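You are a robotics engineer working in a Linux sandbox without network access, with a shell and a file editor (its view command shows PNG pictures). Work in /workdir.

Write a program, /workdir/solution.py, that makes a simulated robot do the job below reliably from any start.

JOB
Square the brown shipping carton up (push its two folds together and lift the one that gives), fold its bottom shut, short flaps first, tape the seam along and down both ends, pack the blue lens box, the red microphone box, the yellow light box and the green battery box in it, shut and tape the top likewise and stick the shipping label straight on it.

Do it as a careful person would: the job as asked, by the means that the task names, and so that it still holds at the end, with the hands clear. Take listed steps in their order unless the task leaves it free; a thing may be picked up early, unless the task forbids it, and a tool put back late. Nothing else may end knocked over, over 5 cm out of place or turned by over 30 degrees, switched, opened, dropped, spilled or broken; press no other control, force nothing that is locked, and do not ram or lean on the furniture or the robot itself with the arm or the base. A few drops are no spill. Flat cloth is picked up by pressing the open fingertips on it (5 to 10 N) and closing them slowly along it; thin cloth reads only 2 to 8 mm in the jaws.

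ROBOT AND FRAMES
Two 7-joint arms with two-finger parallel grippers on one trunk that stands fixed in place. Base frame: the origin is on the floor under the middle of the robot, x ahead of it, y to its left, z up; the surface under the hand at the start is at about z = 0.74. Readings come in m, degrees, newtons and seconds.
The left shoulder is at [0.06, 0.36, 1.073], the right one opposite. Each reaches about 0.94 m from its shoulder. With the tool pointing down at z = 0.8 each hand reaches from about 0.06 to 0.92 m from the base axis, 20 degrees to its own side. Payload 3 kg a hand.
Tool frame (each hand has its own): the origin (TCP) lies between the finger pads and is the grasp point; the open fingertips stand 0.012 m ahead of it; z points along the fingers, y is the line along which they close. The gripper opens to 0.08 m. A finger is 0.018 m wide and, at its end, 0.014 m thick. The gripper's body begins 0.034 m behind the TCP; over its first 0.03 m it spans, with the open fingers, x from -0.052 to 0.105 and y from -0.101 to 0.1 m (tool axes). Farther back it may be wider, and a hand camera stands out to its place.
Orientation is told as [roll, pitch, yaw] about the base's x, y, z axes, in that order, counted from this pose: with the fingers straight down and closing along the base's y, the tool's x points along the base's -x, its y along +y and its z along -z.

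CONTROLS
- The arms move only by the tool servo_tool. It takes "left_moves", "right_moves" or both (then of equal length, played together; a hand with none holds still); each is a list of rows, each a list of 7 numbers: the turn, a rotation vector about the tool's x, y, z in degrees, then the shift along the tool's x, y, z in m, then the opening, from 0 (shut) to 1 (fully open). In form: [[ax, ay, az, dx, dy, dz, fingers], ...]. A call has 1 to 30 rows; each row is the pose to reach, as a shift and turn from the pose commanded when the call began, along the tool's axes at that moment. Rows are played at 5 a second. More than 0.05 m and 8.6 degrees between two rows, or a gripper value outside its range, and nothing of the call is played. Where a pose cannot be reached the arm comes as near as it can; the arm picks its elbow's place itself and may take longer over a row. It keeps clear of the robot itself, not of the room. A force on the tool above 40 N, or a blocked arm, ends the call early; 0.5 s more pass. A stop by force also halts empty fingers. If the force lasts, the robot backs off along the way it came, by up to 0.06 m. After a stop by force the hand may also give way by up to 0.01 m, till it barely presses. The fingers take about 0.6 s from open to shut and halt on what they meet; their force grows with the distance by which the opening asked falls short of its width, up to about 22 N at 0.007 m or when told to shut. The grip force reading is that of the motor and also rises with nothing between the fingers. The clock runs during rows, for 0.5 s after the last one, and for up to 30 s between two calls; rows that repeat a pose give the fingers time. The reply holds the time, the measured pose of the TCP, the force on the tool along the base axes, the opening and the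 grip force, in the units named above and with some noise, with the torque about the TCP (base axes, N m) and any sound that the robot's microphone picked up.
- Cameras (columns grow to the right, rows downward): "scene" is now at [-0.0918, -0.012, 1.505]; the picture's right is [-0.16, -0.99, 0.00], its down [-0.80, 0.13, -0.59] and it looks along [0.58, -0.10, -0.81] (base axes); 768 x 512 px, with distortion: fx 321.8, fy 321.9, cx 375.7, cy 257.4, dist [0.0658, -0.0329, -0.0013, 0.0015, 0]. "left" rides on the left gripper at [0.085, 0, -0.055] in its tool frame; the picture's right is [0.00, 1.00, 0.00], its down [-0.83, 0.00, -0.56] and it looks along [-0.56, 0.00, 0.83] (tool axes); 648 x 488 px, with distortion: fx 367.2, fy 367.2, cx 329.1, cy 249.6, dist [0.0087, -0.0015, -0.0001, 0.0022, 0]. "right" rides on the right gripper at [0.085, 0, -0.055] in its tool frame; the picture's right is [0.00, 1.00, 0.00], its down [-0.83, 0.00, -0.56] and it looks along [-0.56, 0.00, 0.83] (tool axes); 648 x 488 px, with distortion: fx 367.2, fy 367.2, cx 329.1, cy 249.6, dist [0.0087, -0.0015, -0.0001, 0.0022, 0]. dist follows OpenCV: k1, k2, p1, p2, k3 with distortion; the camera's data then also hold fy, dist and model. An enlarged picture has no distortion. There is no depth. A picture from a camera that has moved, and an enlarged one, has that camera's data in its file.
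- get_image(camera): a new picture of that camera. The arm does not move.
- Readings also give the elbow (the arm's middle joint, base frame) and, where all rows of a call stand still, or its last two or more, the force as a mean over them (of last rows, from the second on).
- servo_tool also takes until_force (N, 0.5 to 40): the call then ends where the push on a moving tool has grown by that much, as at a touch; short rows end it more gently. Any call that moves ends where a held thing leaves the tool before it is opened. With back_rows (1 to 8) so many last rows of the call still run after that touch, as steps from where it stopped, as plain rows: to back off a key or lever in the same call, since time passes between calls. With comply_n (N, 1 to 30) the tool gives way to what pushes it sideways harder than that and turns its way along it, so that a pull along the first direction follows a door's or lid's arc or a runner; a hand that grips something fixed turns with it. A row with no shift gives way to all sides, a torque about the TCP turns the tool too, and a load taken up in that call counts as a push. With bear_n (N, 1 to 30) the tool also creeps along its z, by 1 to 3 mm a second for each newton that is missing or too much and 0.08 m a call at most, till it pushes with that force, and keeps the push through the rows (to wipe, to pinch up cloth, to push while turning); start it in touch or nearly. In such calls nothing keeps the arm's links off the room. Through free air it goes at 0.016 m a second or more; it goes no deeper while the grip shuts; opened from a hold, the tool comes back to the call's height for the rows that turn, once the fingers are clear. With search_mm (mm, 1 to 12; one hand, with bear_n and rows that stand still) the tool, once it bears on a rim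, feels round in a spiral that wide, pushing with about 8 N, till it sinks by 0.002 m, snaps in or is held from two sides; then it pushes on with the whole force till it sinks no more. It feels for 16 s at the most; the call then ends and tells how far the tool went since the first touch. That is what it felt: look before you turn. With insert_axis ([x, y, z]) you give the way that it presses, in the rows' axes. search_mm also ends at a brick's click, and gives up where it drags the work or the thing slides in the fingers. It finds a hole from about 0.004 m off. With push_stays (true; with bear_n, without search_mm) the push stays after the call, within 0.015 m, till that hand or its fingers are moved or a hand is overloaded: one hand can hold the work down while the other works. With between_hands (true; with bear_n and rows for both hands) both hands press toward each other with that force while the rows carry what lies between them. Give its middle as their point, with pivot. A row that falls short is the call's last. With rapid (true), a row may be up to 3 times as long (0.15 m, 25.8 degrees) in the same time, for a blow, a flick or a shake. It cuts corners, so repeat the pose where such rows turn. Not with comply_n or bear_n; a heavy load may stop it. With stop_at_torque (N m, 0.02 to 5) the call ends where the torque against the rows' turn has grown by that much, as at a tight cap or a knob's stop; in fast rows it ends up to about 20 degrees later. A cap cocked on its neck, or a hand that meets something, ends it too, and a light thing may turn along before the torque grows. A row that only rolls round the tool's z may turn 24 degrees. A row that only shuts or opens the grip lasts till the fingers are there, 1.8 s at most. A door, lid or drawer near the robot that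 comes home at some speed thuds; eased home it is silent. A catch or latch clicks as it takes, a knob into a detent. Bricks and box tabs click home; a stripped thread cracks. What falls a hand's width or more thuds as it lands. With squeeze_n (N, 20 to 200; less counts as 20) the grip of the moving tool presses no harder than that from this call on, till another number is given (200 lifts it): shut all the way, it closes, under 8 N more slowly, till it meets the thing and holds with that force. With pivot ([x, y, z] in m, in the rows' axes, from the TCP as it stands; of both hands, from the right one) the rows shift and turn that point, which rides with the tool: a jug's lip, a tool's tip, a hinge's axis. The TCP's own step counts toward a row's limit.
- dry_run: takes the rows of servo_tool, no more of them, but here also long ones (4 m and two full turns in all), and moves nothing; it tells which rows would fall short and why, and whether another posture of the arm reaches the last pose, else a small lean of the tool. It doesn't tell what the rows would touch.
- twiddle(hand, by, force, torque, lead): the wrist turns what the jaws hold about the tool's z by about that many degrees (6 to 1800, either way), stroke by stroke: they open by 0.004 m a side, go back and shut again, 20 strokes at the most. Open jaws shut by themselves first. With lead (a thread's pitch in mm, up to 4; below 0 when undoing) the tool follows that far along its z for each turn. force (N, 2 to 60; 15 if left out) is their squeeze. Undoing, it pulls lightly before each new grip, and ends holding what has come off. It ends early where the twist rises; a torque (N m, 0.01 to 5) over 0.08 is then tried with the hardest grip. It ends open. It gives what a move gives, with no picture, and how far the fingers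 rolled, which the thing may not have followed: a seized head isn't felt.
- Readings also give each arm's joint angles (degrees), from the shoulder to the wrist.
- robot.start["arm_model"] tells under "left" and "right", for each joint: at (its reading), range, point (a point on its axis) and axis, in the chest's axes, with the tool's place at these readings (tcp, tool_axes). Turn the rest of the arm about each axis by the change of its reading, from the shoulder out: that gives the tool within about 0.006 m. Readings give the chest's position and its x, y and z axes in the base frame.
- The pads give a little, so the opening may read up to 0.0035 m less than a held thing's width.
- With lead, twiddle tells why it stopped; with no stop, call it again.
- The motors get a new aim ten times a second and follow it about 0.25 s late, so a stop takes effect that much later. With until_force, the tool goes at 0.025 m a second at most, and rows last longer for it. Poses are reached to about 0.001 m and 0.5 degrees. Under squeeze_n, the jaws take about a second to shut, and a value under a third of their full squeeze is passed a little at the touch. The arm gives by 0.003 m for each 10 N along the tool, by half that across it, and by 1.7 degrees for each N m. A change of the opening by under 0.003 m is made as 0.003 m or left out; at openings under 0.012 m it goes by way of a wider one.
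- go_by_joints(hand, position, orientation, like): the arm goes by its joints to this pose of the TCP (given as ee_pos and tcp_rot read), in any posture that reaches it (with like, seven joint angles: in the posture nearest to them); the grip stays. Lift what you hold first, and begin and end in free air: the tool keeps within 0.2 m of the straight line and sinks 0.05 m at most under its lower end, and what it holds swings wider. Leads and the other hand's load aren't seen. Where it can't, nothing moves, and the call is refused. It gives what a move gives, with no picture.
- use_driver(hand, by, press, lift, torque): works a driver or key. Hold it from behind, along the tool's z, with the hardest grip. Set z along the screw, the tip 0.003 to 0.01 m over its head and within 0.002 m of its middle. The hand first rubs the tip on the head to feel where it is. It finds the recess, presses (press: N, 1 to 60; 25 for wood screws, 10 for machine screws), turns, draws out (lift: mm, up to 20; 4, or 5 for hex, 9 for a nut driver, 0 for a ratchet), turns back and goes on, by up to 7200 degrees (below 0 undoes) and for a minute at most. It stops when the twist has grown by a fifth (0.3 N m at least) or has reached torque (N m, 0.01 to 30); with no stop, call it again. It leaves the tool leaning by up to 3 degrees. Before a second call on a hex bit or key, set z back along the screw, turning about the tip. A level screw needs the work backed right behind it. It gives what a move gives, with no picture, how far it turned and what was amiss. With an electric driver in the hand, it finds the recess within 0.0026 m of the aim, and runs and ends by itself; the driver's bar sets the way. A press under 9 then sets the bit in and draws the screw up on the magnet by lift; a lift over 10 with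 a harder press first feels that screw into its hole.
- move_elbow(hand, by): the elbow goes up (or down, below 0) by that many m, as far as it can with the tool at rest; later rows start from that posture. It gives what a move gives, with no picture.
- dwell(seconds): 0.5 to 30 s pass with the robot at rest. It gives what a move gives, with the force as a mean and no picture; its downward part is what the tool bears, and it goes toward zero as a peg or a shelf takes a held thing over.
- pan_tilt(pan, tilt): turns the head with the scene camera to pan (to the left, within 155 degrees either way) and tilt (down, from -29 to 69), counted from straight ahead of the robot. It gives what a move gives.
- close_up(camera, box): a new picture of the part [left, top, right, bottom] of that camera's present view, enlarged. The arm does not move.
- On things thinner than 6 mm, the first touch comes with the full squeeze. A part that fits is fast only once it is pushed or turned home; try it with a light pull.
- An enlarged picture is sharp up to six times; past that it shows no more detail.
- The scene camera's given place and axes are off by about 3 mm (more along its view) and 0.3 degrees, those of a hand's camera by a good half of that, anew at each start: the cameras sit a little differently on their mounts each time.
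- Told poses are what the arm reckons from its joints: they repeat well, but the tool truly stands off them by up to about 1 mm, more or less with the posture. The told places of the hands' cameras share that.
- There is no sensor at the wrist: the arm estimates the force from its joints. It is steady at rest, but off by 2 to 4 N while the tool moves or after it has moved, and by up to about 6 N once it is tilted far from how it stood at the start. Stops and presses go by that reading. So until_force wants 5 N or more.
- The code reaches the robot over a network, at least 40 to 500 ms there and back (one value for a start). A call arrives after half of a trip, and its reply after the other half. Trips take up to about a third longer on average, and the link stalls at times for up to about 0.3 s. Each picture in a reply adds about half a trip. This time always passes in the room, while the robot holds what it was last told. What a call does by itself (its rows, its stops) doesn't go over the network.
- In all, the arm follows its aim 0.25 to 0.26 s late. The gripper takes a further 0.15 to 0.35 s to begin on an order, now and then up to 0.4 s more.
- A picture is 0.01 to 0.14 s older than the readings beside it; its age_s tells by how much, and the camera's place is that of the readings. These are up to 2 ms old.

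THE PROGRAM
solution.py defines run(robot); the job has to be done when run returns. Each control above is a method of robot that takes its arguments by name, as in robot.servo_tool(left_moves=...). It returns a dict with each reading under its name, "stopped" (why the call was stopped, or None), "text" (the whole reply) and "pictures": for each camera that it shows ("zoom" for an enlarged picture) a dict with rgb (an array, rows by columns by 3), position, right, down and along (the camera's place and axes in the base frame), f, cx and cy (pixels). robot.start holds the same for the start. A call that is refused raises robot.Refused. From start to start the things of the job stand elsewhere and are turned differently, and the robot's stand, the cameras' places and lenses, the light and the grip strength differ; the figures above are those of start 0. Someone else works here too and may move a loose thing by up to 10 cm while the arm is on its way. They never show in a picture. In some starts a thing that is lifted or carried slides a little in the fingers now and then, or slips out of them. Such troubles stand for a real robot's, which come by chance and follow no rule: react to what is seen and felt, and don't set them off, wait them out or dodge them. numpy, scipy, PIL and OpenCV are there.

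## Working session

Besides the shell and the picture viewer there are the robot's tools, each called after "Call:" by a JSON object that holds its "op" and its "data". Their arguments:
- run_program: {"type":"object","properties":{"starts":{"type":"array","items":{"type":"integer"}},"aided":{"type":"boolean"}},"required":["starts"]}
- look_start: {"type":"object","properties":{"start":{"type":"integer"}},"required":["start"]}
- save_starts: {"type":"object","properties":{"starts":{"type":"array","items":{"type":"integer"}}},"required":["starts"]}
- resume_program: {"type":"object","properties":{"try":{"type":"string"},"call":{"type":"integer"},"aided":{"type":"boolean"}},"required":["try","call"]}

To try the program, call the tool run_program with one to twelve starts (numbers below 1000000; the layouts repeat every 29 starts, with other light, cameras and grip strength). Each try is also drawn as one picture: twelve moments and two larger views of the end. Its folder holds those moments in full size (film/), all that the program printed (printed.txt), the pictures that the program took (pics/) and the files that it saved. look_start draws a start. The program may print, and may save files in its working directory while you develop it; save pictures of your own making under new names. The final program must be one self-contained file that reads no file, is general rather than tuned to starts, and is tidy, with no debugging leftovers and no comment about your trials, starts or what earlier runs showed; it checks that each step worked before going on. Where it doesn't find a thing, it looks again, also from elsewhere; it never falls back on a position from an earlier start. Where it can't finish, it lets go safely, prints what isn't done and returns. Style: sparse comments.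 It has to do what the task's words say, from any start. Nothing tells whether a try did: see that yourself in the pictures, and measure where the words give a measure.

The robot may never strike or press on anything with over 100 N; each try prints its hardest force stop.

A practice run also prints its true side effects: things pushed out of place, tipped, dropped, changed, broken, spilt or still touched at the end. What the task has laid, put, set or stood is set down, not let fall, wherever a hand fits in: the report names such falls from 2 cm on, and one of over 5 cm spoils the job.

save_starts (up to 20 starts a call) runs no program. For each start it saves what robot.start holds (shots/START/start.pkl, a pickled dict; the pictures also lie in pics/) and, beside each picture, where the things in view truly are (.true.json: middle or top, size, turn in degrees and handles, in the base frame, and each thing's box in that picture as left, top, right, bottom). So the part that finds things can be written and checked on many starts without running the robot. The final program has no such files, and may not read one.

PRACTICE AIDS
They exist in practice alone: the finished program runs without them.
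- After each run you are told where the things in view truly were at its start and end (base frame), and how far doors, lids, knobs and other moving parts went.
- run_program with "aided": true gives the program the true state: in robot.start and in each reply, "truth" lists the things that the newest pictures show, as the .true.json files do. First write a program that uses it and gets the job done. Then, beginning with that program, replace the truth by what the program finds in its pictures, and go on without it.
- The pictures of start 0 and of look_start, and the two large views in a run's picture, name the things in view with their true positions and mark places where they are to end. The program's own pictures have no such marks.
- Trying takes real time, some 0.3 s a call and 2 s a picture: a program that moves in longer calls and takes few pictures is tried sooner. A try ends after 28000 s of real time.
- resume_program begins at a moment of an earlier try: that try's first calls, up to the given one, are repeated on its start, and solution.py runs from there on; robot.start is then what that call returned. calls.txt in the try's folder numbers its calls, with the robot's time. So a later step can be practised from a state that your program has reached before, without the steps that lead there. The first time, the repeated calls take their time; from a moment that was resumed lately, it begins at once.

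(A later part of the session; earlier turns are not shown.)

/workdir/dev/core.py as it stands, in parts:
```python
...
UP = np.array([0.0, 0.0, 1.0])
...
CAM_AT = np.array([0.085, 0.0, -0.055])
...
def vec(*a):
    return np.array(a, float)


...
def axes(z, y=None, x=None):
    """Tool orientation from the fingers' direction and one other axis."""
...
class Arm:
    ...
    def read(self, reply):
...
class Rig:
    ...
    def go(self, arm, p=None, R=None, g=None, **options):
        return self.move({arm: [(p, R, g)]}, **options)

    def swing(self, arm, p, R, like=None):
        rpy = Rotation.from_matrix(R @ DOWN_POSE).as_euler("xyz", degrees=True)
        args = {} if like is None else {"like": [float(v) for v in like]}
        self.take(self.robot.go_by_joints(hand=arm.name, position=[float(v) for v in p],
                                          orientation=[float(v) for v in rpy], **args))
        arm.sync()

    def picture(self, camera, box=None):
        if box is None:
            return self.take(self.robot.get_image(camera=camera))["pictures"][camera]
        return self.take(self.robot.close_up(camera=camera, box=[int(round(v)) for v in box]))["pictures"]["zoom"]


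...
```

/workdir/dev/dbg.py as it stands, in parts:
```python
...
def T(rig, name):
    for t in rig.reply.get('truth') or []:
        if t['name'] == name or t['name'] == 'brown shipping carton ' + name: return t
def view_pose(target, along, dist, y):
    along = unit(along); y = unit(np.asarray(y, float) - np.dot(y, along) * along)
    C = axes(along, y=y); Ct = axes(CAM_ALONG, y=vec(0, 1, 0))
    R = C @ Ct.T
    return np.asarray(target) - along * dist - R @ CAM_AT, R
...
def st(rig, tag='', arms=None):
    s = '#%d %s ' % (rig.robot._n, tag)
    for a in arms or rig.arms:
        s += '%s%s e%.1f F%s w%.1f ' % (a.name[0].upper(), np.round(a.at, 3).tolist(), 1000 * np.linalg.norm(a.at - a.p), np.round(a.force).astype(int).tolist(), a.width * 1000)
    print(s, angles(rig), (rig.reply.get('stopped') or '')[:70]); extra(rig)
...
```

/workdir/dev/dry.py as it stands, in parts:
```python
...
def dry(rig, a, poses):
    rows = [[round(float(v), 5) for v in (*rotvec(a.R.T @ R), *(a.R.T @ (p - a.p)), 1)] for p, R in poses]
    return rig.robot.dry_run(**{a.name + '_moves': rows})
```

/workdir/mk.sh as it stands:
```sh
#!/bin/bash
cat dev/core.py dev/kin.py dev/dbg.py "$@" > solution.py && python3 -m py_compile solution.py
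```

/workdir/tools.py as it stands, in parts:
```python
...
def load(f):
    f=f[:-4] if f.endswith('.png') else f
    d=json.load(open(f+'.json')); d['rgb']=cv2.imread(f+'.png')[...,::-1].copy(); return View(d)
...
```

```bash
cd /workdir && cat dev/core.py dev/kin.py dev/dbg.py dev/gun.py dev/cart.py dev/dry.py
```

```text
import math

import cv2
import numpy as np
from scipy.spatial.transform import Rotation

UP = np.array([0.0, 0.0, 1.0])
DOWN_POSE = np.diag([-1.0, 1.0, -1.0])
CAM_AT = np.array([0.085, 0.0, -0.055])
CAM_ALONG = np.array([-0.562, 0.0, 0.827])


class Failed(Exception):
    pass


def vec(*a):
    return np.array(a, float)


def unit(v):
    v = np.asarray(v, float)
    return v / np.linalg.norm(v)


def turn(axis, deg):
    return Rotation.from_rotvec(unit(axis) * math.radians(deg)).as_matrix()


def rotvec(R):
    return np.degrees(Rotation.from_matrix(R).as_rotvec())


def axes(z, y=None, x=None):
    """Tool orientation from the fingers' direction and one other axis."""
    z = unit(z)
    if y is None:
        y = np.cross(z, x)
    y = unit(y - np.dot(y, z) * z)
    return np.column_stack([np.cross(y, z), y, z])


def down(yaw=0.0):
    return turn(UP, yaw) @ DOWN_POSE


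class Arm:
    def __init__(self, name):
        self.name = name
        self.p = self.R = self.g = None

    def read(self, reply):
        n = self.name
        self.at = np.array(reply[n + "_ee_pos"], float)
        self.rot = Rotation.from_euler("xyz", reply[n + "_tcp_rot"], degrees=True).as_matrix() @ DOWN_POSE
        self.force = np.array(reply[n + "_wrist_force"], float)
        self.torque = np.array(reply[n + "_ft_torque"], float)
        self.width = float(reply[n + "_gripper_width"])
        self.joints = np.array(reply[n + "_joint angles"], float)

    def sync(self):
        self.p, self.R = self.at.copy(), self.rot.copy()


class Rig:
    def __init__(self, robot):
        self.robot = robot
        self.left, self.right = Arm("left"), Arm("right")
        self.arms = (self.left, self.right)
        self.take(robot.start)
        for a in self.arms:
            a.sync()
            a.g = min(1.0, a.width / 0.08)

    def take(self, reply):
        self.reply = reply
        if "left_ee_pos" in reply:
            for a in self.arms:
                a.read(reply)
        return reply

    def move(self, paths, speed=0.2, spin=40.0, hold=0, **options):
        """Play waypoints (p, R, g; None keeps) for one or both arms; returns why it stopped, or None."""
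        arms = list(paths)
        count = max(len(w) for w in paths.values())
        now = {a: (a.p, a.R, a.g) for a in arms}
        rows = {a: [] for a in arms}
        for i in range(count):
            goal, n = {}, 1
            for a in arms:
                w = paths[a][i] if i < len(paths[a]) else ()
                w = tuple(w) + (None,) * (3 - len(w))
                goal[a] = tuple(o if v is None else v for v, o in zip(w, now[a]))
                n = max(n, math.ceil(np.linalg.norm(goal[a][0] - now[a][0]) / (speed * 0.2) - 1e-6),
                        math.ceil(np.linalg.norm(rotvec(goal[a][1] @ now[a][1].T)) / (spin * 0.2) - 1e-6))
            for a in arms:
                (p0, R0, g0), (p1, R1, g1) = now[a], goal[a]
                rv = np.radians(rotvec(R1 @ R0.T))
                for k in range(1, n + 1):
                    t = k / n
                    rows[a].append((p0 + (p1 - p0) * t, Rotation.from_rotvec(rv * t).as_matrix() @ R0, g1))
                now[a] = goal[a]
        for a in arms:
            rows[a] += [now[a]] * hold
        total = len(rows[arms[0]])
        size = math.ceil(total / math.ceil(total / 30))
        for s in range(0, total, size):
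            stopped = self.play({a: rows[a][s:s + size] for a in arms}, options)
            if stopped:
                return stopped
        return None

    def play(self, rows, options):
        args = {}
        for a, part in rows.items():
            args[a.name + "_moves"] = [
                [round(float(v), 5) for v in (*rotvec(a.R.T @ R), *(a.R.T @ (p - a.p)), g)] for p, R, g in part]
        reply = self.take(self.robot.servo_tool(**args, **options))
        for a, part in rows.items():
            a.p, a.R, a.g = part[-1]
            if reply["stopped"] or "bear_n" in options or "comply_n" in options:
                a.sync()
        return reply["stopped"]

    def go(self, arm, p=None, R=None, g=None, **options):
        return self.move({arm: [(p, R, g)]}, **options)

    def swing(self, arm, p, R, like=None):
        rpy = Rotation.from_matrix(R @ DOWN_POSE).as_euler("xyz", degrees=True)
        args = {} if like is None else {"like": [float(v) for v in like]}
        self.take(self.robot.go_by_joints(hand=arm.name, position=[float(v) for v in p],
                                          orientation=[float(v) for v in rpy], **args))
        arm.sync()

    def picture(self, camera, box=None):
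        if box is None:
            return self.take(self.robot.get_image(camera=camera))["pictures"][camera]
        return self.take(self.robot.close_up(camera=camera, box=[int(round(v)) for v in box]))["pictures"]["zoom"]


class View:
    def __init__(self, pic):
        self.rgb = pic["rgb"]
        self.at = np.array(pic["position"], float)
        u, _, vt = np.linalg.svd(np.column_stack([pic["right"], pic["down"], pic["along"]]))
        self.R = u @ vt
        self.K = np.array([[pic["f"], 0, pic["cx"]], [0, pic.get("fy", pic["f"]), pic["cy"]], [0, 0, 1.0]])
        self.dist = np.array(pic.get("dist", np.zeros(5)), float)

    def pixels(self, points):
        points = np.asarray(points, float)
        c = (points - self.at) @ self.R
        depth = np.maximum(c[..., 2], 1e-6)
        x, y = np.clip(c[..., 0] / depth, -1.6, 1.6), np.clip(c[..., 1] / depth, -1.6, 1.6)
        k1, k2, p1, p2, k3 = self.dist
        r2 = x * x + y * y
        k = 1 + r2 * (k1 + r2 * (k2 + r2 * k3))
        u = x * k + 2 * p1 * x * y + p2 * (r2 + 2 * x * x)
        v = y * k + p1 * (r2 + 2 * y * y) + 2 * p2 * x * y
        return np.stack([u * self.K[0, 0] + self.K[0, 2], v * self.K[1, 1] + self.K[1, 2]], -1)

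    def rays(self, pixels):
        n = cv2.undistortPoints(np.asarray(pixels, float).reshape(-1, 1, 2), self.K, self.dist).reshape(-1, 2)
        return np.column_stack([n, np.ones(len(n))]) @ self.R.T

    def on_plane(self, pixels, point, normal=UP):
        d = self.rays(pixels)
        return self.at + d * (np.dot(point - self.at, normal) / (d @ normal))[:, None]

    def sample(self, points, image=None):
        uv = self.pixels(points).astype(np.float32)
        return cv2.remap(self.rgb if image is None else image, uv[..., 0], uv[..., 1], cv2.INTER_LINEAR)


class Chain:
    """Kinematics of one arm, from the model given at the start."""

    def __init__(self, model, chest, chest_axes):
        C = np.array(chest_axes, float).T
        self.q0 = np.array(model["at"], float)
        self.low, self.high = np.array(model["range"], float).T
        self.point = np.array(model["point"]) @ C.T + chest
        self.axis = np.array([unit(a) for a in model["axis"]]) @ C.T
        self.tcp = C @ np.array(model["tcp"]) + chest
        self.tool = Rotation.from_matrix(C @ np.array(model["tool_axes"]).T).as_matrix()

    def forward(self, q):
        R, t = np.eye(3), np.zeros(3)
        points, spins = np.zeros((7, 3)), np.zeros((7, 3))
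        steps = Rotation.from_rotvec(self.axis * np.radians(q - self.q0)[:, None]).as_matrix()
        for i in range(7):
            points[i], spins[i] = R @ self.point[i] + t, R @ self.axis[i]
            R = R @ steps[i]
            t = points[i] - R @ self.point[i]
        return R @ self.tcp + t, R @ self.tool, points, spins

    def solve(self, p, R, q, steps=60, ease=0.0):
        """Joint angles near q for a pose, or None; ease draws them toward the middle of their ranges."""
        q = np.array(q, float)
        middle, half = (self.low + self.high) / 2, (self.high - self.low) / 2
        for i in range(steps):
            at, rot, points, spins = self.forward(q)
            error = np.concatenate([p - at, 0.3 * np.radians(rotvec(R @ rot.T))])
            near = np.linalg.norm(error) < 3e-4
            if near and (not ease or i >= steps // 2):
                return q
            J = np.vstack([np.cross(spins, at - points).T, 0.3 * spins.T])
            inverse = J.T @ np.linalg.inv(J @ J.T + 1e-4 * np.eye(6))
            dq = inverse @ error
            if ease and i < steps // 2:
                dq -= ease * (np.eye(7) - inverse @ J) @ ((q - middle) / half) ** 5
            q = np.clip(q + np.degrees(dq) * min(1.0, 0.4 / max(np.abs(dq).max(), 1e-9)), self.low + 1, self.high - 1)
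        return None

    def margin(self, q):
        return float(np.minimum(q - self.low, self.high - q).min())
np.set_printoptions(precision=4, suppress=True, linewidth=200)
ALL = False
def T(rig, name):
    for t in rig.reply.get('truth') or []:
        if t['name'] == name or t['name'] == 'brown shipping carton ' + name: return t
def view_pose(target, along, dist, y):
    along = unit(along); y = unit(np.asarray(y, float) - np.dot(y, along) * along)
    C = axes(along, y=y); Ct = axes(CAM_ALONG, y=vec(0, 1, 0))
    R = C @ Ct.T
    return np.asarray(target) - along * dist - R @ CAM_AT, R
def angles(rig):
    out = []
    for t in rig.reply.get('truth') or []:
        n = t['name'].replace('brown shipping carton', 'C')
        if 'now' in t and (abs(t['now']) > 2.5 or ALL) and n not in ('C left wall', 'C right wall'): out.append(''.join(w[0] for w in n.split()[1:]) + '=%.0f' % t['now'])
        elif n == 'C': out.append('C%s y%.0f t%.0f' % (t['centre'], t['yaw'], t['tilt']))
    return ' '.join(sorted(out))
def st(rig, tag='', arms=None):
    s = '#%d %s ' % (rig.robot._n, tag)
    for a in arms or rig.arms:
        s += '%s%s e%.1f F%s w%.1f ' % (a.name[0].upper(), np.round(a.at, 3).tolist(), 1000 * np.linalg.norm(a.at - a.p), np.round(a.force).astype(int).tolist(), a.width * 1000)
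    print(s, angles(rig), (rig.reply.get('stopped') or '')[:70]); extra(rig)
def extra(rig):
    for l in rig.reply['text'].split('\n'):
        if not l.startswith(('left_', 'right_', 'time', 'chest', 'head', 'left joints', 'right joints', 'truth')) and l.strip(): print('   >', l[:300])
def gun_pose(roller, travel, phi, grasp_u=0.06):
    """TCP pose that puts the roller's middle at a point."""
    f = math.radians(phi)
    h = travel * math.cos(f) + UP * math.sin(f); v = -travel * math.sin(f) + UP * math.cos(f)
    return roller + h * (0.236 - grasp_u) + v * 0.0318, axes(np.cross(h, v), y=v)
def gst(rig, tag):
    t = T(rig, 'red tape gun'); R = rig.right
    print(tag, 'e', np.round(1000*(R.at-R.p),1), 'r', np.round(rotvec(R.rot@R.R.T),1), 'F', R.force, 'w', R.width, None if not t else np.round(1000*R.rot.T @ (vec(*t['centre']) - R.at)), rig.reply['stopped'], [l for l in rig.reply['text'].split('\n') if 'sound' in l or 'hear' in l])
def carton(rig):
    t = T(rig, 'brown shipping carton'); a = math.radians(t['yaw'])
    ex = vec(math.cos(a), math.sin(a), 0); w = T(rig, 'back wall')
    return (vec(*t['centre']) + vec(*w['centre'])) / 2, ex
def tip_pose(c, out, half, alpha, r, R, finger):
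    a = math.radians(alpha)
    d, n = -out * math.sin(a) + UP * math.cos(a), out * math.cos(a) + UP * math.sin(a)
    return c + out * half + r * d + 0.012 * n - R @ finger, R
import json, time
def gp(roller, t, phi, beta, flip, gu=0.06):
    f = math.radians(phi); h = t * math.cos(f) + UP * math.sin(f); v = -t * math.sin(f) + UP * math.cos(f)
    b = math.radians(beta); z = np.cross(h, v) * math.cos(b) - h * math.sin(b)
    return roller + h * (0.236 - gu) + v * 0.0318, axes(z, y=v * flip)
def path(c, top, yaw, beta, flip, a=109, b=44, gu=0.06):
    t = vec(math.cos(math.radians(yaw)), math.sin(math.radians(yaw)), 0); C = vec(c[0], c[1], top)
    return [gp(C + t * s + UP * z, t, phi, beta, flip, gu) for s, z, phi in [(-.14, .06, a), (-.14, -.055, a), (-.12, -.055, a), (-.12, 0, a), (-.11, .012, 100), (0, .012, 85), (.11, .012, 55), (.12, 0, b), (.12, -.06, b), (.12, -.06, 56), (.15, .03, 56)]]
def dry(rig, a, poses):
    rows = [[round(float(v), 5) for v in (*rotvec(a.R.T @ R), *(a.R.T @ (p - a.p)), 1)] for p, R in poses]
    return rig.robot.dry_run(**{a.name + '_moves': rows})
```

```bash
cd /workdir && for f in e2 e5 e6 e7 e8 e10; do echo "=== $f"; cat dev/$f.py; done; cat tools.py lay.py sheet.py
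```

```text
=== e2
def run(robot):
    rig = Rig(robot); L, R = rig.arms
    rig.picture('scene')
    def frame():
        t = T(rig, 'brown shipping carton'); c = vec(*t['centre'][:2], 0.74); a = math.radians(t['yaw'])
        return c, vec(math.cos(a), math.sin(a), 0), vec(-math.sin(a), math.cos(a), 0)
    c, ex, ey = frame()
    rig.move({L: [(c - 0.05 * ex + 0.1 * UP, down(0), 1)], R: [(c + 0.21 * ex + 0.1 * UP, down(0), 1)]})
    rig.move({L: [(c - 0.05 * ex + 0.0185 * UP,)], R: [(c + 0.21 * ex + 0.0225 * UP,)]}, speed=0.1, hold=2)
    rig.move({a: [(a.p + 0.018 * ex,), (a.p + 0.018 * ex + 0.06 * UP,)] for a in rig.arms}, speed=0.08)
    c, ex, ey = frame()
    mid = c + 0.08 * ex
    def pose(th, push, hl, hr, tilt=0, roll=0):
        t = math.radians(th)
        d = math.sqrt(0.22 ** 2 + 0.16 ** 2 + 2 * 0.22 * 0.16 * math.cos(t)) + 0.004 * math.sin(t / 2)
        w = math.sqrt(d * d - (hl - hr) ** 2)
        Q = turn(ex, -roll)
        RL, RR = Q @ turn(ey, -tilt) @ axes(-UP, x=-ex), Q @ turn(ey, tilt) @ axes(-UP, x=-ex)
        A = mid - w / 2 * ex + hl * UP; B = mid + w / 2 * ex + hr * UP; u = unit(B - A)
        return {L: (A + u * push - RL @ vec(-0.009, 0, 0.012), RL, 0.6), R: (B - u * push - RR @ vec(0.009, 0, 0.012), RR, 0.6)}
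    def go(*ps, **k): return rig.move({a: [p[a] for p in ps] for a in rig.arms}, **k)
    zl, zr = 0.0015, 0.007
    p = pose(0, -0.008, zl, zr)
    go({a: (p[a][0] + 0.06 * UP,) + p[a][1:] for a in p}); go(p, speed=0.1)
    go(pose(0, 0.0125, zl, zr), speed=0.03, hold=1); st(rig)
    go(pose(0, 0.0125, zl + 0.02, zr), speed=0.01); st(rig)
    go(pose(10, 0.010, 0.04, zr), pose(15, 0.007, 0.06, zr), speed=0.03); st(rig)
    go(pose(20, 0.005, 0.09, 0.03), pose(30, 0.003, 0.13, 0.12, 10), pose(40, 0.003, 0.16, 0.16, 20), speed=0.08); st(rig)
    for tilt in (45, 65, 85):
        go(pose(45, 0.003, 0.17, 0.17, tilt), speed=0.05, spin=20); st(rig)
    rig.picture('scene', [200,130,560,370]); rig.picture('right', [204,250,444,430])
    go(*[pose(50, 0.003, 0.18, 0.18, 85, r) for r in (30, 60, 90)], speed=0.05, spin=30); st(rig)
    go(pose(50, 0.003, 0.136, 0.136, 85, 90), speed=0.05); st(rig)
    rig.picture('scene', [200,130,560,370])
    for top in (120, 135):
        go(*[pose(t, 0.002, 0.135, 0.135, 85, 90) for t in range(60, top + 1, 15)], speed=0.05, hold=2); st(rig)
        go(pose(55, 0.002, 0.135, 0.135, 85, 90), speed=0.05, hold=3); st(rig)
        rig.picture('scene', [200,130,560,370])
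    print(L.joints, R.joints)
=== e5
def run(robot):
    rig = Rig(robot); L, R = rig.arms
    c, ex = carton(rig); c[2] = 0.9215; print(c, ex)
    t = -ex if ex[0] > 0 else ex; n = np.cross(t, UP)
    def go(*ps, **k): return rig.move({a: [p[a] for p in ps] for a in rig.arms}, **k)
    out = {L: t, R: -t}; side = {L: n, R: -n}
    def short(al, r, tilt):
        p = {}
        for a in rig.arms:
            Rt = turn(np.cross(UP, out[a]), tilt) @ axes(-UP, x=side[a])
            p[a] = tip_pose(c, out[a], 0.11, al, r, Rt, vec(0, -0.047 * np.sign(Rt[:, 1] @ out[a]), 0.005)) + (1,)
        return p
    go(short(45, 0.06, 25)); st(rig)
    go(short(60, 0.052, 28), short(75, 0.045, 28), short(90, 0.04, 28), speed=0.05, hold=2); st(rig)
    go(short(105, 0.039, 28), short(120, 0.038, 28), short(140, 0.035, 20), speed=0.05, hold=2); st(rig)
    def flat(gap): return {a: (c + out[a] * (0.11 - gap + 0.04) - 0.022 * UP, axes(-UP, x=side[a]), 1) for a in rig.arms}
    go(short(155, 0.032, 8), flat(0.012), speed=0.05, hold=1); st(rig)
    go(flat(0.004), speed=0.02, hold=1); st(rig)
    go(flat(0.001), speed=0.02, hold=1); st(rig)
    go(short(155, 0.032, 8), short(140, 0.035, 20), short(110, 0.038, 28), short(70, 0.04, 28), speed=0.08, hold=2); st(rig)
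    go({a: (a.p + 0.1 * UP,) for a in rig.arms}, hold=2); st(rig)
    out = side
    pose = {a: (turn(np.cross(UP, out[a]), 35) @ axes(-UP, x=out[a]), vec(0, 0, 0.005)) for a in rig.arms}
    def long(al, r): return {a: tip_pose(c, out[a], 0.08, al, r, *pose[a]) + (1,) for a in rig.arms}
    p = long(-20, 0.06)
    go({a: (a.p + 0.04 * UP + 0.15 * out[a],) for a in p}, {a: (p[a][0] + 0.1 * UP + 0.03 * out[a],) + p[a][1:] for a in p}, p); st(rig)
    rig.picture('scene', [250,140,510,330])
    for als in ((0, 10), (20, 30, 45), (60, 75), (88,)):
        if go(*[long(al, 0.055) for al in als], speed=0.05, hold=2): st(rig); return
        st(rig)
    rig.picture('scene', [250,140,510,330])
    go({a: (a.p + 0.05 * UP + 0.05 * out[a],) for a in p}, {a: (a.p + 0.1 * UP + 0.15 * out[a],) for a in p}, hold=2); st(rig)
    rig.picture('scene', [250,140,510,330])
=== e6
def run(robot):
    rig = Rig(robot); L, R = rig.arms
    c, ex = carton(rig); c[2] = 0.9255; print(c, ex)
    t = -ex if ex[0] > 0 else ex; n = np.cross(t, UP)
    tt = {'yaw': 9.0, 'handles': [[0.5474, -0.304, 0.779]]}; a = math.radians(tt['yaw']); u = vec(math.cos(a), math.sin(a), 0)
    g = vec(*tt['handles'][0]) + 0.06 * u
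    rig.move({R: [(g + 0.25 * UP, down(tt['yaw']), 0.6), (g + 0.1 * UP,), (g,)], L: [(vec(0.5, 0.35, 1.1), down(0))]}, speed=0.15)
    rig.go(R, g=0.0, hold=6)
    rig.go(R, g + 0.03 * UP, speed=0.05); rig.go(R, g + 0.35 * UP, speed=0.15)
    roller = vec(0.6, 0.0, 1.06)
    rig.go(R, *gun_pose(roller, t, 90), speed=0.15, spin=30, hold=2); gst(rig, 'up'); print(R.joints)
    for along in ((0, -1, 0), (0.7, -0.7, 0.0)):
        p, Rm = view_pose(roller + 0.02 * UP, along, 0.2, np.cross(along, UP) * -1)
        try: rig.swing(L, p, Rm)
        except robot.Refused as e: print(e); continue
        rig.picture('left', [164, 122, 484, 366])
=== e7
def run(robot):
    rig = Rig(robot); L, R = rig.arms; R.g = 0.0
    c, t = vec(0.505, 0.0215, 0.925), vec(-0.9994, -0.0349, 0); n = np.cross(t, UP)
    def to(s, z, phi, tag, **k):
        r = rig.go(R, *gun_pose(c + s * t + z * UP, t, phi), hold=2, **k); st(rig, tag); return r
    RL = turn(np.cross(UP, t), 20) @ axes(-UP, x=t)
    hold = c + 0.06 * t + 0.002 * UP - 0.012 * RL[:, 2]
    rig.go(L, L.p + vec(-0.1, 0.1, 0))
    rig.swing(L, hold + 0.12 * UP, RL)
    to(-0.15, 0.08, 120, 'near', speed=0.1, spin=25)
    rig.go(L, hold + 0.06 * UP, g=0.75); rig.go(L, hold - 0.005 * UP, speed=0.05, hold=2); st(rig, 'held')
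    to(-0.135, -0.055, 122, 'by wall', speed=0.08)
    to(-0.120, -0.055, 122, 'press', speed=0.02)
    to(-0.120, -0.03, 122, 'up', speed=0.03)
    to(-0.120, -0.005, 122, 'up', speed=0.03)
    rig.move({R: [gun_pose(c + t * (-0.11 - 0.012 * math.cos(math.radians(a))) + UP * (-0.002 + 0.012 * math.sin(math.radians(a))), t, 122 - a / 4) for a in (20, 45, 70, 90)]}, speed=0.03, hold=2); st(rig, 'corner')
    to(-0.08, 0.009, 90, 'top', speed=0.03, spin=15)
    to(-0.05, 0.009, 90, 'top', speed=0.03, spin=15)
    rig.picture('scene', [290,140,470,280]); rig.picture('left')
    print(R.joints)
=== e8
def run(robot):
    rig = Rig(robot); L, R = rig.arms; R.g = 0.0; L.g = 0.75
    c, t = vec(0.505, 0.0215, 0.925), vec(-0.9994, -0.0349, 0); n = np.cross(t, UP)
    def to(s, z, phi, tag, **k):
        r = rig.go(R, *gun_pose(c + s * t + z * UP, t, phi), hold=2, **k); st(rig, tag); return r
    rig.go(L, L.p + 0.06 * UP, hold=2); st(rig, 'free')
    RL = turn(np.cross(UP, n), 35) @ axes(-UP, x=n)
    hold = c + 0.065 * n + 0.005 * UP - 0.012 * RL[:, 2]
    rig.move({L: [(hold + 0.08 * UP + 0.08 * n + 0.06 * t, None), (hold + 0.04 * UP + 0.02 * n, RL, 1)]}); rig.go(L, hold - 0.005 * UP, speed=0.05, hold=2); st(rig, 'held')
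    to(0.05, 0.008, 80, 'top', speed=0.06, spin=15)
    to(0.105, 0.007, 60, 'top', speed=0.05, spin=15)
    rig.move({R: [gun_pose(c + t * (0.11 + 0.012 * math.sin(math.radians(a))) + UP * (-0.004 + 0.012 * math.cos(math.radians(a))), t, 60 - a / 3.6) for a in (0, 25, 50, 75, 90)]}, speed=0.03, hold=2); st(rig, 'corner')
    to(0.120, -0.03, 35, 'down', speed=0.03)
    to(0.120, -0.06, 35, 'down', speed=0.03)
    for phi in (50, 60, 70):
        f = math.radians(phi)
        to(0.114 - 0.007 + 0.0255 * math.sin(f) - 0.0113 * math.cos(f), -0.06, phi, 'cut', speed=0.03, spin=15)
    to(0.15, -0.06, 70, 'away', speed=0.03)
    to(0.19, 0.03, 70, 'away', speed=0.08)
    rig.go(L, L.p + 0.05 * UP)
    rig.move({L: [(vec(0.5, 0.35, 1.1),)], R: [(vec(0.45, -0.3, 1.15),)]}); st(rig)
    rig.picture('scene', [290,160,470,300])
=== e10
def run(robot):
    rig = Rig(robot); L, R = rig.arms
    tgt = vec(0.655, -0.397, 0.815)
    for along, s, d in (((0.0, 0.93, -0.37), 1, 0.2), ((0.9, 0.0, -0.45), 1, 0.2), ((0.45, 0.85, 0.0), -1, 0.25)):
        p, Rm = view_pose(tgt, along, d, s * np.cross(along, UP)); print(p, Rm[:, 2])
        if s < 0: continue
        try: rig.swing(R, p + 0.08 * UP, Rm); rig.go(R, p)
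        except robot.Refused as e: print(e); continue
        rig.picture('right', [144, 100, 504, 370])
import json,cv2,numpy as np,sys
exec(open('/workdir/dev/core.py').read())
np.set_printoptions(precision=4, suppress=True, linewidth=200)
def load(f):
    f=f[:-4] if f.endswith('.png') else f
    d=json.load(open(f+'.json')); d['rgb']=cv2.imread(f+'.png')[...,::-1].copy(); return View(d)
def tri(*obs):
    A=np.zeros((3,3));b=np.zeros(3)
    for v,px in obs:
        d=unit(v.rays([px])[0]); M=np.eye(3)-np.outer(d,d); A+=M; b+=M@v.at
    p=np.linalg.solve(A,b); return p,[np.round(v.pixels(p)-px,1) for v,px in obs]
def ortho(v,o,ex,ey,xr,yr,res,grid=0.01):
    xs=np.arange(xr[0],xr[1],res); ys=np.arange(yr[1],yr[0],-res)
    P=np.asarray(o,float)+xs[None,:,None]*np.asarray(ex,float)+ys[:,None,None]*np.asarray(ey,float)
    im=v.sample(P)[...,::-1].copy(); ov=im.copy()
    if grid:
        for x in np.arange(np.ceil(xr[0]/grid)*grid,xr[1],grid):
            c=int(round((x-xr[0])/res)); cv2.line(ov,(c,0),(c,im.shape[0]),(0,255,255),1); cv2.putText(im,'%d'%round(x*1000),(c+2,12),0,0.38,(0,0,255),1)
        for y in np.arange(np.ceil(yr[0]/grid)*grid,yr[1],grid):
            c=int(round((yr[1]-y)/res)); cv2.line(ov,(0,c),(im.shape[1],c),(0,255,255),1); cv2.putText(im,'%d'%round(y*1000),(2,c-2),0,0.38,(0,0,255),1)
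        im=cv2.addWeighted(im,0.75,ov,0.25,0)
    return im
exec(open('/workdir/dev/kin.py').read())
import pickle
def chains(i=0):
    d=pickle.load(open(f'/workdir/shots/{i}/start.pkl','rb'))
    return {n:Chain(d['arm_model'][n],np.array(d['chest position']),d['chest axes']) for n in ('left','right')}
exec(open('/workdir/tools.py').read())
def truth(i):
    o={}
    for c in ('scene','left','right'):
        d=json.load(open(f'/workdir/shots/{i}/pics/000_{c}.true.json')); d=d if isinstance(d,list) else d['things']
        for t in d: o[t['name']]=t
    return o
if __name__=='__main__':
    ims=[]
    for i in map(int,sys.argv[1:]):
        l=truth(i)['shipping label']['centre']; v=load(f'shots/{i}/pics/000_scene')
        im=ortho(v,(l[0],l[1]+0.41,0.74),(0,-1,0),(1,0,0),(-0.55,0.55),(-0.3,0.6),0.0034,0.1)
        cv2.putText(im,f'{i} {l[0]:.2f} {l[1]+.41:.2f}',(100,im.shape[0]-6),0,0.5,(255,0,0),2); ims.append(im)
    cv2.imwrite('v/a.png',np.vstack([np.hstack(ims[k:k+4]) for k in range(0,len(ims),4)]))
import sys,cv2,numpy as np,glob,os
# usage: sheet.py out cols width files...
out,cols,w=sys.argv[1],int(sys.argv[2]),int(sys.argv[3]); fs=sys.argv[4:]
h=w*3//4 if not all(cv2.imread(f).shape[1]==768 for f in fs) else w*2//3
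ims=[]
for f in fs:
    im=cv2.imread(f); s=min(w/im.shape[1],h/im.shape[0]); im=cv2.resize(im,None,fx=s,fy=s,interpolation=cv2.INTER_AREA if s<1 else cv2.INTER_CUBIC)
    c=np.zeros((h,w,3),np.uint8); c[:im.shape[0],:im.shape[1]]=im[:h,:w]
    cv2.putText(c,os.path.basename(f)[:-4],(4,16),0,0.55,(0,0,255),2); ims.append(c)
while len(ims)%cols: ims.append(np.zeros_like(ims[0]))
cv2.imwrite(out,np.vstack([np.hstack(ims[i:i+cols]) for i in range(0,len(ims),cols)]))
```

View /workdir/start0/pics/000_scene.png

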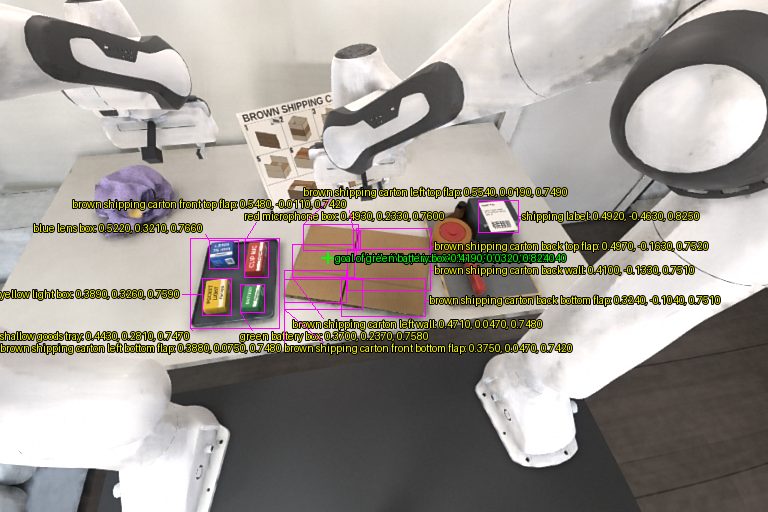

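```bash
cd /workdir && python3 -c "
exec(open('tools.py').read()); exec(open('dev/dbg.py').read())
tgt = vec(0.655, -0.397, 0.815)
for along, s, d in (((0.0, 0.93, -0.37), 1, 0.2),((0.0, 0.93, -0.37), -1, 0.2), ((0.9, 0.0, -0.45), 1, 0.2),((0.9, 0.0, -0.45), -1, 0.2)):
    p, Rm = view_pose(tgt, along, d, s * np.cross(along, UP)); print(s,p, Rm[:, 2], Rm[:,0], p+Rm@CAM_AT)
import json
d=json.load(open('shots/25/pics/000_scene.true.json')); d=d if isinstance(d,list) else d['things']
for t in d:
    if 'carton' not in t['name']: print(t)
"; ls shots/25/pics; ls runs/026_start25/pics | tail -5
```

```text
1 [ 0.655  -0.5107  0.8179] [0.     0.9763 0.2165] [ 0.     -0.2165  0.9763] [ 0.655  -0.5828  0.8889]
-1 [ 0.655  -0.4816  0.8911] [ 0.      0.5607 -0.828 ] [ 0.     -0.828  -0.5607] [ 0.655  -0.5828  0.8889]
1 [ 0.5419 -0.397   0.8275] [0.9911 0.     0.1328] [-0.1328  0.      0.9911] [ 0.4761 -0.397   0.9044]
-1 [ 0.5771 -0.397   0.898 ] [ 0.4884  0.     -0.8726] [-0.8726  0.     -0.4884] [ 0.4761 -0.397   0.9044]
{'name': 'blue lens box', 'centre': [0.708, 0.387, 0.766], 'size': [0.058, 0.058, 0.044], 'yaw': -86.0, 'tilt': 0, 'foot_top_z': [0.744, 0.788], 'box': [242, 238, 264, 261]}
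{'name': 'red microphone box', 'centre': [0.682, 0.299, 0.76], 'size': [0.1, 0.044, 0.032], 'yaw': -2.0, 'tilt': 0, 'foot_top_z': [0.744, 0.776], 'box': [268, 242, 289, 268]}
{'name': 'yellow light box', 'centre': [0.575, 0.389, 0.759], 'size': [0.085, 0.052, 0.03], 'yaw': 3.0, 'tilt': 0, 'foot_top_z': [0.744, 0.774], 'box': [231, 267, 256, 294]}
{'name': 'green battery box', 'centre': [0.558, 0.299, 0.758], 'size': [0.066, 0.044, 0.028], 'yaw': -5.0, 'tilt': 0, 'foot_top_z': [0.744, 0.772], 'box': [261, 273, 283, 294]}
{'name': 'shipping label', 'centre': [0.7, -0.397, 0.825], 'size': [0.076, 0.114, 0.0], 'yaw': -90.0, 'tilt': 0, 'foot_top_z': [0.824, 0.826], 'box': [466, 219, 498, 242]}
{'name': 'shallow goods tray', 'centre': [0.63, 0.345, 0.747], 'size': [0.2, 0.26, 0.014], 'yaw': -90.0, 'tilt': 0, 'foot_top_z': [0.74, 0.754], 'box': [220, 241, 298, 303]}
000_left.json
000_left.png
000_left.true.json
000_right.json
000_right.png
000_right.true.json
000_scene.json
000_scene.png
000_scene.true.json
111_left.json
111_left.png
130_zoom.json
130_zoom.png
```

View /workdir/shots/25/pics/000_scene.png

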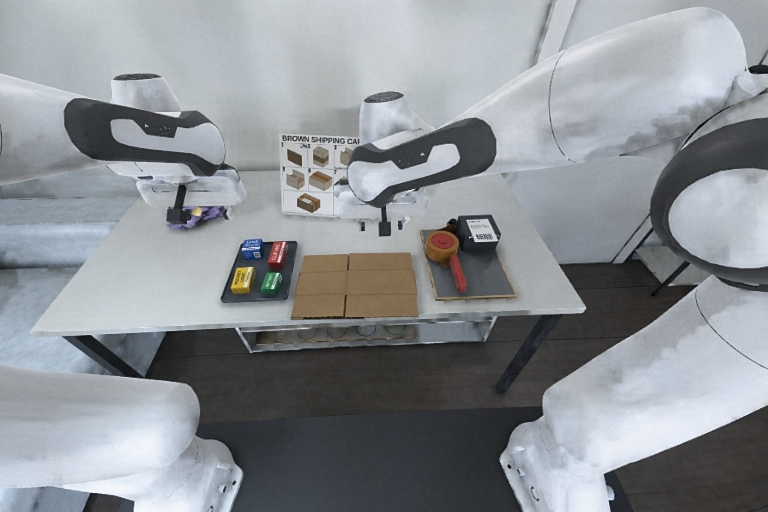

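```bash
cd /workdir && cat > dev/e10.py <<'E'
def run(robot):
    rig = Rig(robot); L, R = rig.arms
    tgt = vec(0.665, -0.397, 0.81)
    for along, s, d in (((0.0, 0.99, -0.12), -1, 0.2), ((0.9, 0.2, -0.2), -1, 0.22), ((0.3, 0.0, -0.9), -1, 0.2)):
        p, Rm = view_pose(tgt, along, d, s * np.cross(along, UP)); print(p, Rm[:, 2])
        try: rig.swing(R, p + 0.1 * UP, Rm); rig.go(R, p)
        except robot.Refused as e: print(e); continue
        st(rig)
        rig.picture('right', [144, 100, 504, 370])
        rig.go(R, p + 0.1 * UP)
E
./mk.sh dev/e10.py
```

```text
(no output)
```

Call:
{"op": "run_program", "data": {"starts": [25], "aided": true}}

```text
start 25: the program ran to its end; ended at 21 s after 12 calls; force stops 0; side effects: none; picture: runs/030_start25/film.png
truly, at the start (base frame, m): brown shipping carton middle [0.557, 0.113, 0.742], turned -92.0 degrees; blue lens box middle [0.708, 0.387, 0.766], turned -86.0 degrees; brown shipping carton inside top [0.512, 0.115, 0.823], turned -92.0 degrees; red microphone box middle [0.682, 0.299, 0.76], turned -2.0 degrees; yellow light box middle [0.575, 0.389, 0.759], turned 3.0 degrees; green battery box middle [0.558, 0.299, 0.758], turned -5.0 degrees; shipping label middle [0.7, -0.397, 0.825], turned -90.0 degrees; brown shipping carton back bottom flap middle [0.459, -0.043, 0.751], turned to 0.0 degrees (shut 90.0, open 0.0); brown shipping carton back wall middle [0.551, -0.047, 0.751], turned to 178.0 degrees (shut 90.0, open 0.0); brown shipping carton back top flap middle [0.642, -0.05, 0.751], turned to 0.0 degrees (shut 90.0, open 0.0); brown shipping carton front bottom flap middle [0.466, 0.117, 0.742], turned to 0.0 degrees (shut 90.0, open 0.0); shallow goods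 tray middle [0.63, 0.345, 0.747], turned -90.0 degrees; brown shipping carton left bottom flap middle [0.471, 0.147, 0.748], turned to 0.0 degrees (shut 90.0, open 0.0); brown shipping carton left wall middle [0.558, 0.143, 0.748], turned to 2.0 degrees (shut 90.0, open 0.0); brown shipping carton front top flap middle [0.648, 0.109, 0.742], turned to 0.0 degrees (shut 90.0, open 0.0); brown shipping carton left top flap middle [0.646, 0.14, 0.748], turned to 0.0 degrees (shut 90.0, open 0.0)
truly, at the end (base frame, m): brown shipping carton middle [0.557, 0.113, 0.742], turned -92.0 degrees; blue lens box middle [0.708, 0.387, 0.766], turned -86.0 degrees; brown shipping carton inside top [0.512, 0.115, 0.823], turned -92.0 degrees; red microphone box middle [0.682, 0.299, 0.76], turned -2.0 degrees; yellow light box middle [0.575, 0.389, 0.759], turned 3.0 degrees; green battery box middle [0.558, 0.299, 0.758], turned -5.0 degrees; shipping label middle [0.7, -0.397, 0.825], turned -90.0 degrees; label feeder middle [0.726, -0.397, 0.787], turned -90.0 degrees; red tape gun middle [0.64, -0.272, 0.779], turned 0.0 degrees; packing tool board middle [0.64, -0.335, 0.745], turned -90.0 degrees; shallow goods tray middle [0.63, 0.345, 0.747], turned -90.0 degrees; brown shipping carton left bottom flap middle [0.471, 0.147, 0.748], turned to 0.0 degrees (shut 90.0, open 0.0); brown shipping carton left wall middle [0.558, 0.143, 0.748], turned to 2.0 degrees (shut 90.0, open 0.0); brown shipping carton front bottom flap middle [0.466, 0.117, 0.742], turned to 0.0 degrees (shut 90.0, open 0.0); brown shipping carton left top flap middle [0.646, 0.14, 0.748], turned to 0.0 degrees (shut 90.0, open 0.0); brown shipping carton right top flap middle [0.637, -0.08, 0.745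], turned to -0.0 degrees (shut 90.0, open 0.0)
truly, parts that move: brown shipping carton back bottom flap turns from 90 (shut) to 0 (open) degrees: 0 at the start, 0 to 0 on the way, 0 at the end; brown shipping carton back wall turns from 90 (shut) to 0 (open) degrees: 178 at the start, 178 to 178 on the way, 178 at the end; brown shipping carton back top flap turns from 90 (shut) to 0 (open) degrees: 0 at the start, 0 to 0 on the way, 0 at the end; brown shipping carton front bottom flap turns from 90 (shut) to 0 (open) degrees: 0 at the start, 0 to 0 on the way, 0 at the end; brown shipping carton left bottom flap turns from 90 (shut) to 0 (open) degrees: 0 at the start, 0 to 0 on the way, 0 at the end; brown shipping carton left wall turns from 90 (shut) to 0 (open) degrees: 2 at the start, 2 to 2 on the way, 2 at the end; brown shipping carton front top flap turns from 90 (shut) to 0 (open) degrees: 0 at the start, 0 to 0 on the way, 0 at the end; brown shipping carton left top flap turns from 90 (shut) to 0 (open) degrees: 0 at the start, 0 to 0 on the way, 0 at the end
[ 0.665  -0.4982  0.8619] [ 0.      0.7535 -0.6575]
#3  L[0.509, 0.362, 1.069] e0.3 F[-1, 0, 0] w80.0 R[0.664, -0.498, 0.861] e1.2 F[0, 1, -1] w80.0  C[0.557, 0.113, 0.742] y-92 t0 
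[ 0.5522 -0.4221  0.8754] [ 0.6727  0.1495 -0.7246]
#7  L[0.509, 0.362, 1.069] e0.2 F[-2, -1, -1] w80.0 R[0.552, -0.422, 0.875] e0.4 F[1, 0, -3] w80.0  C[0.557, 0.113, 0.742] y-92 t0 bw=178 
[ 0.6686 -0.397   0.9237] [-0.2717  0.     -0.9624]
#11  L[0.509, 0.362, 1.069] e0.2 F[-1, 1, -2] w80.0 R[0.669, -0.398, 0.924] e0.8 F[1, 1, 0] w80.0  C[0.557, 0.113, 0.742] y-92 t0 bw=178
```

```bash
cd /workdir && ls runs/030_start25/pics; python3 sheet.py v/a.png 2 700 runs/030_start25/pics/*zoom.png
```

```text
000_left.json
000_left.png
000_right.json
000_right.png
000_scene.json
000_scene.png
004_zoom.json
004_zoom.png
009_zoom.json
009_zoom.png
014_zoom.json
014_zoom.png
```

View /workdir/v/a.png

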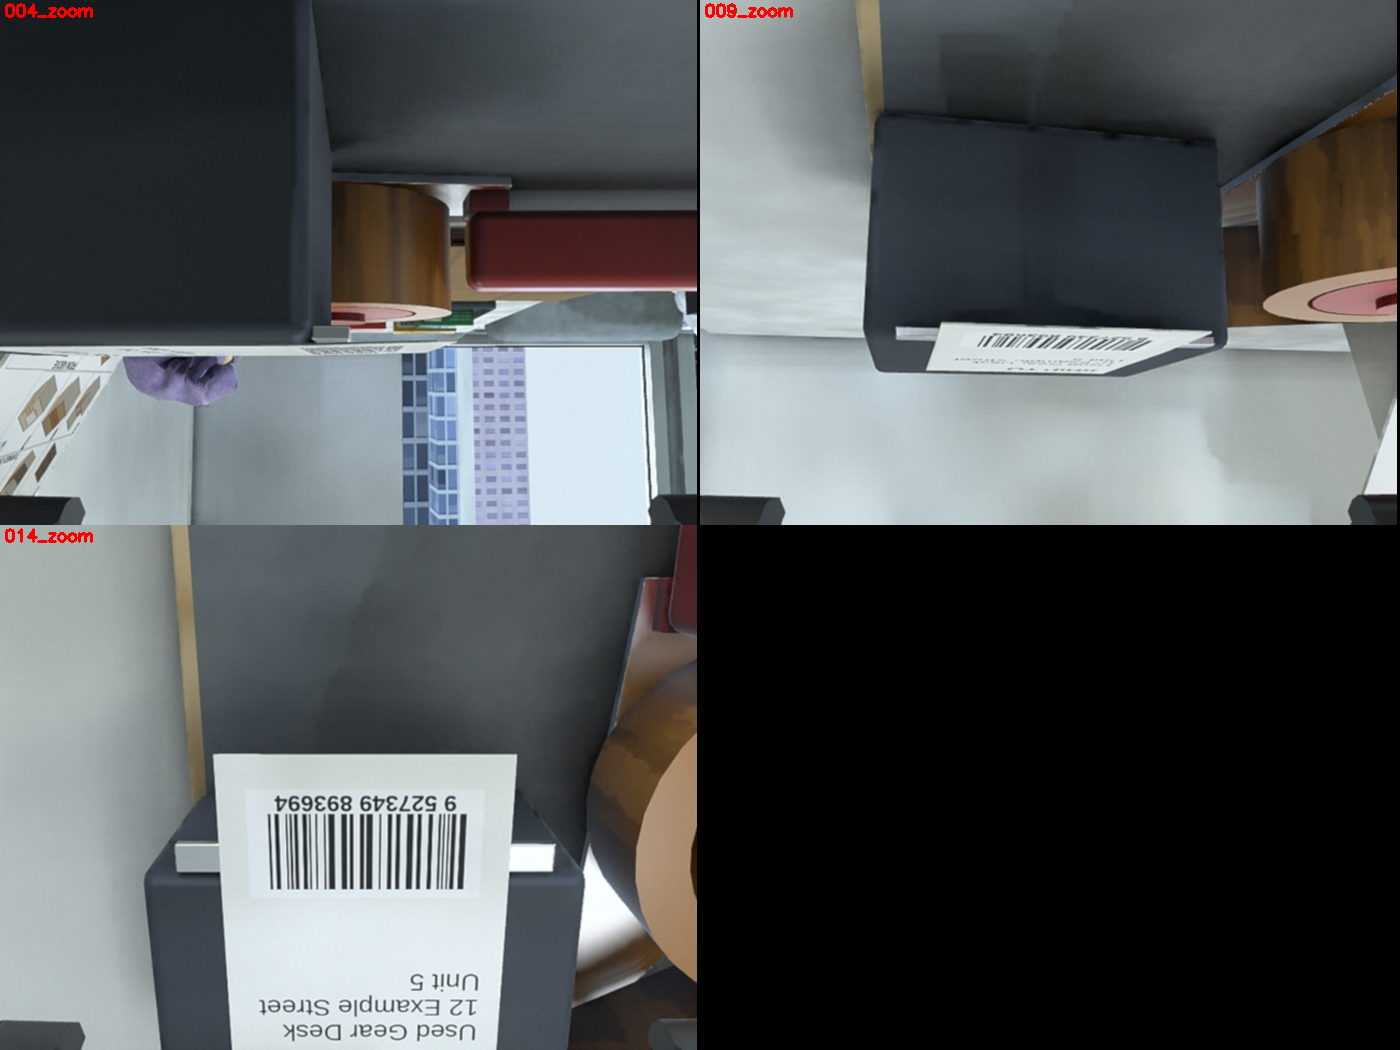

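```bash
cd /workdir && cat > dev/e11.py <<'E'
def run(robot):
    rig = Rig(robot); L, R = rig.arms
    u = vec(1, 0, 0); edge = vec(0.643, -0.397, 0.825)
    def lab(tag):
        st(rig, tag, [R]); print('    ', T(rig, 'shipping label'))
    def hand(gam): 
        g = math.radians(gam); return axes(u * math.cos(g) - UP * math.sin(g), x=vec(0, -1, 0))
    Rm = hand(38); p = edge + 0.006 * u
    print(dry(rig, R, [(p - 0.08 * Rm[:, 2], Rm), (p, Rm)])['text'][:300])
    rig.go(R, vec(0.5, -0.38, 1.05), g=0.4)
    rig.swing(R, p - 0.06 * u + 0.06 * UP, Rm); print(R.joints)
    pl, Rl = view_pose(vec(0.68, -0.397, 0.85), (0, -0.97, -0.25), 0.3, vec(1, 0, 0)); print(pl, Rl[:, 2])
    rig.swing(L, pl, Rl)
    rig.go(R, p - 0.04 * u); rig.go(R, p, speed=0.05, hold=2); lab('at')
    box = [224, 170, 424, 320]
    rig.picture('left', box)
    rig.go(R, g=0.0, hold=5); lab('shut'); rig.picture('left', box)
    rig.go(R, p + 0.02 * UP, speed=0.03, hold=2); lab('up'); rig.picture('left', box)
    rig.go(R, p + 0.05 * UP + 0.02 * u, speed=0.03, hold=2); lab('up'); rig.picture('left', box)
    rig.go(R, p + 0.1 * UP + 0.02 * u, speed=0.03, hold=2); lab('up'); rig.picture('left', [174, 170, 474, 395])
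    rig.go(R, p + 0.14 * UP + 0.02 * u, hand(10), speed=0.03, hold=2); lab('up'); rig.picture('left', [124, 170, 524, 470])
E
./mk.sh dev/dry.py dev/e11.py
```

```text
(no output)
```

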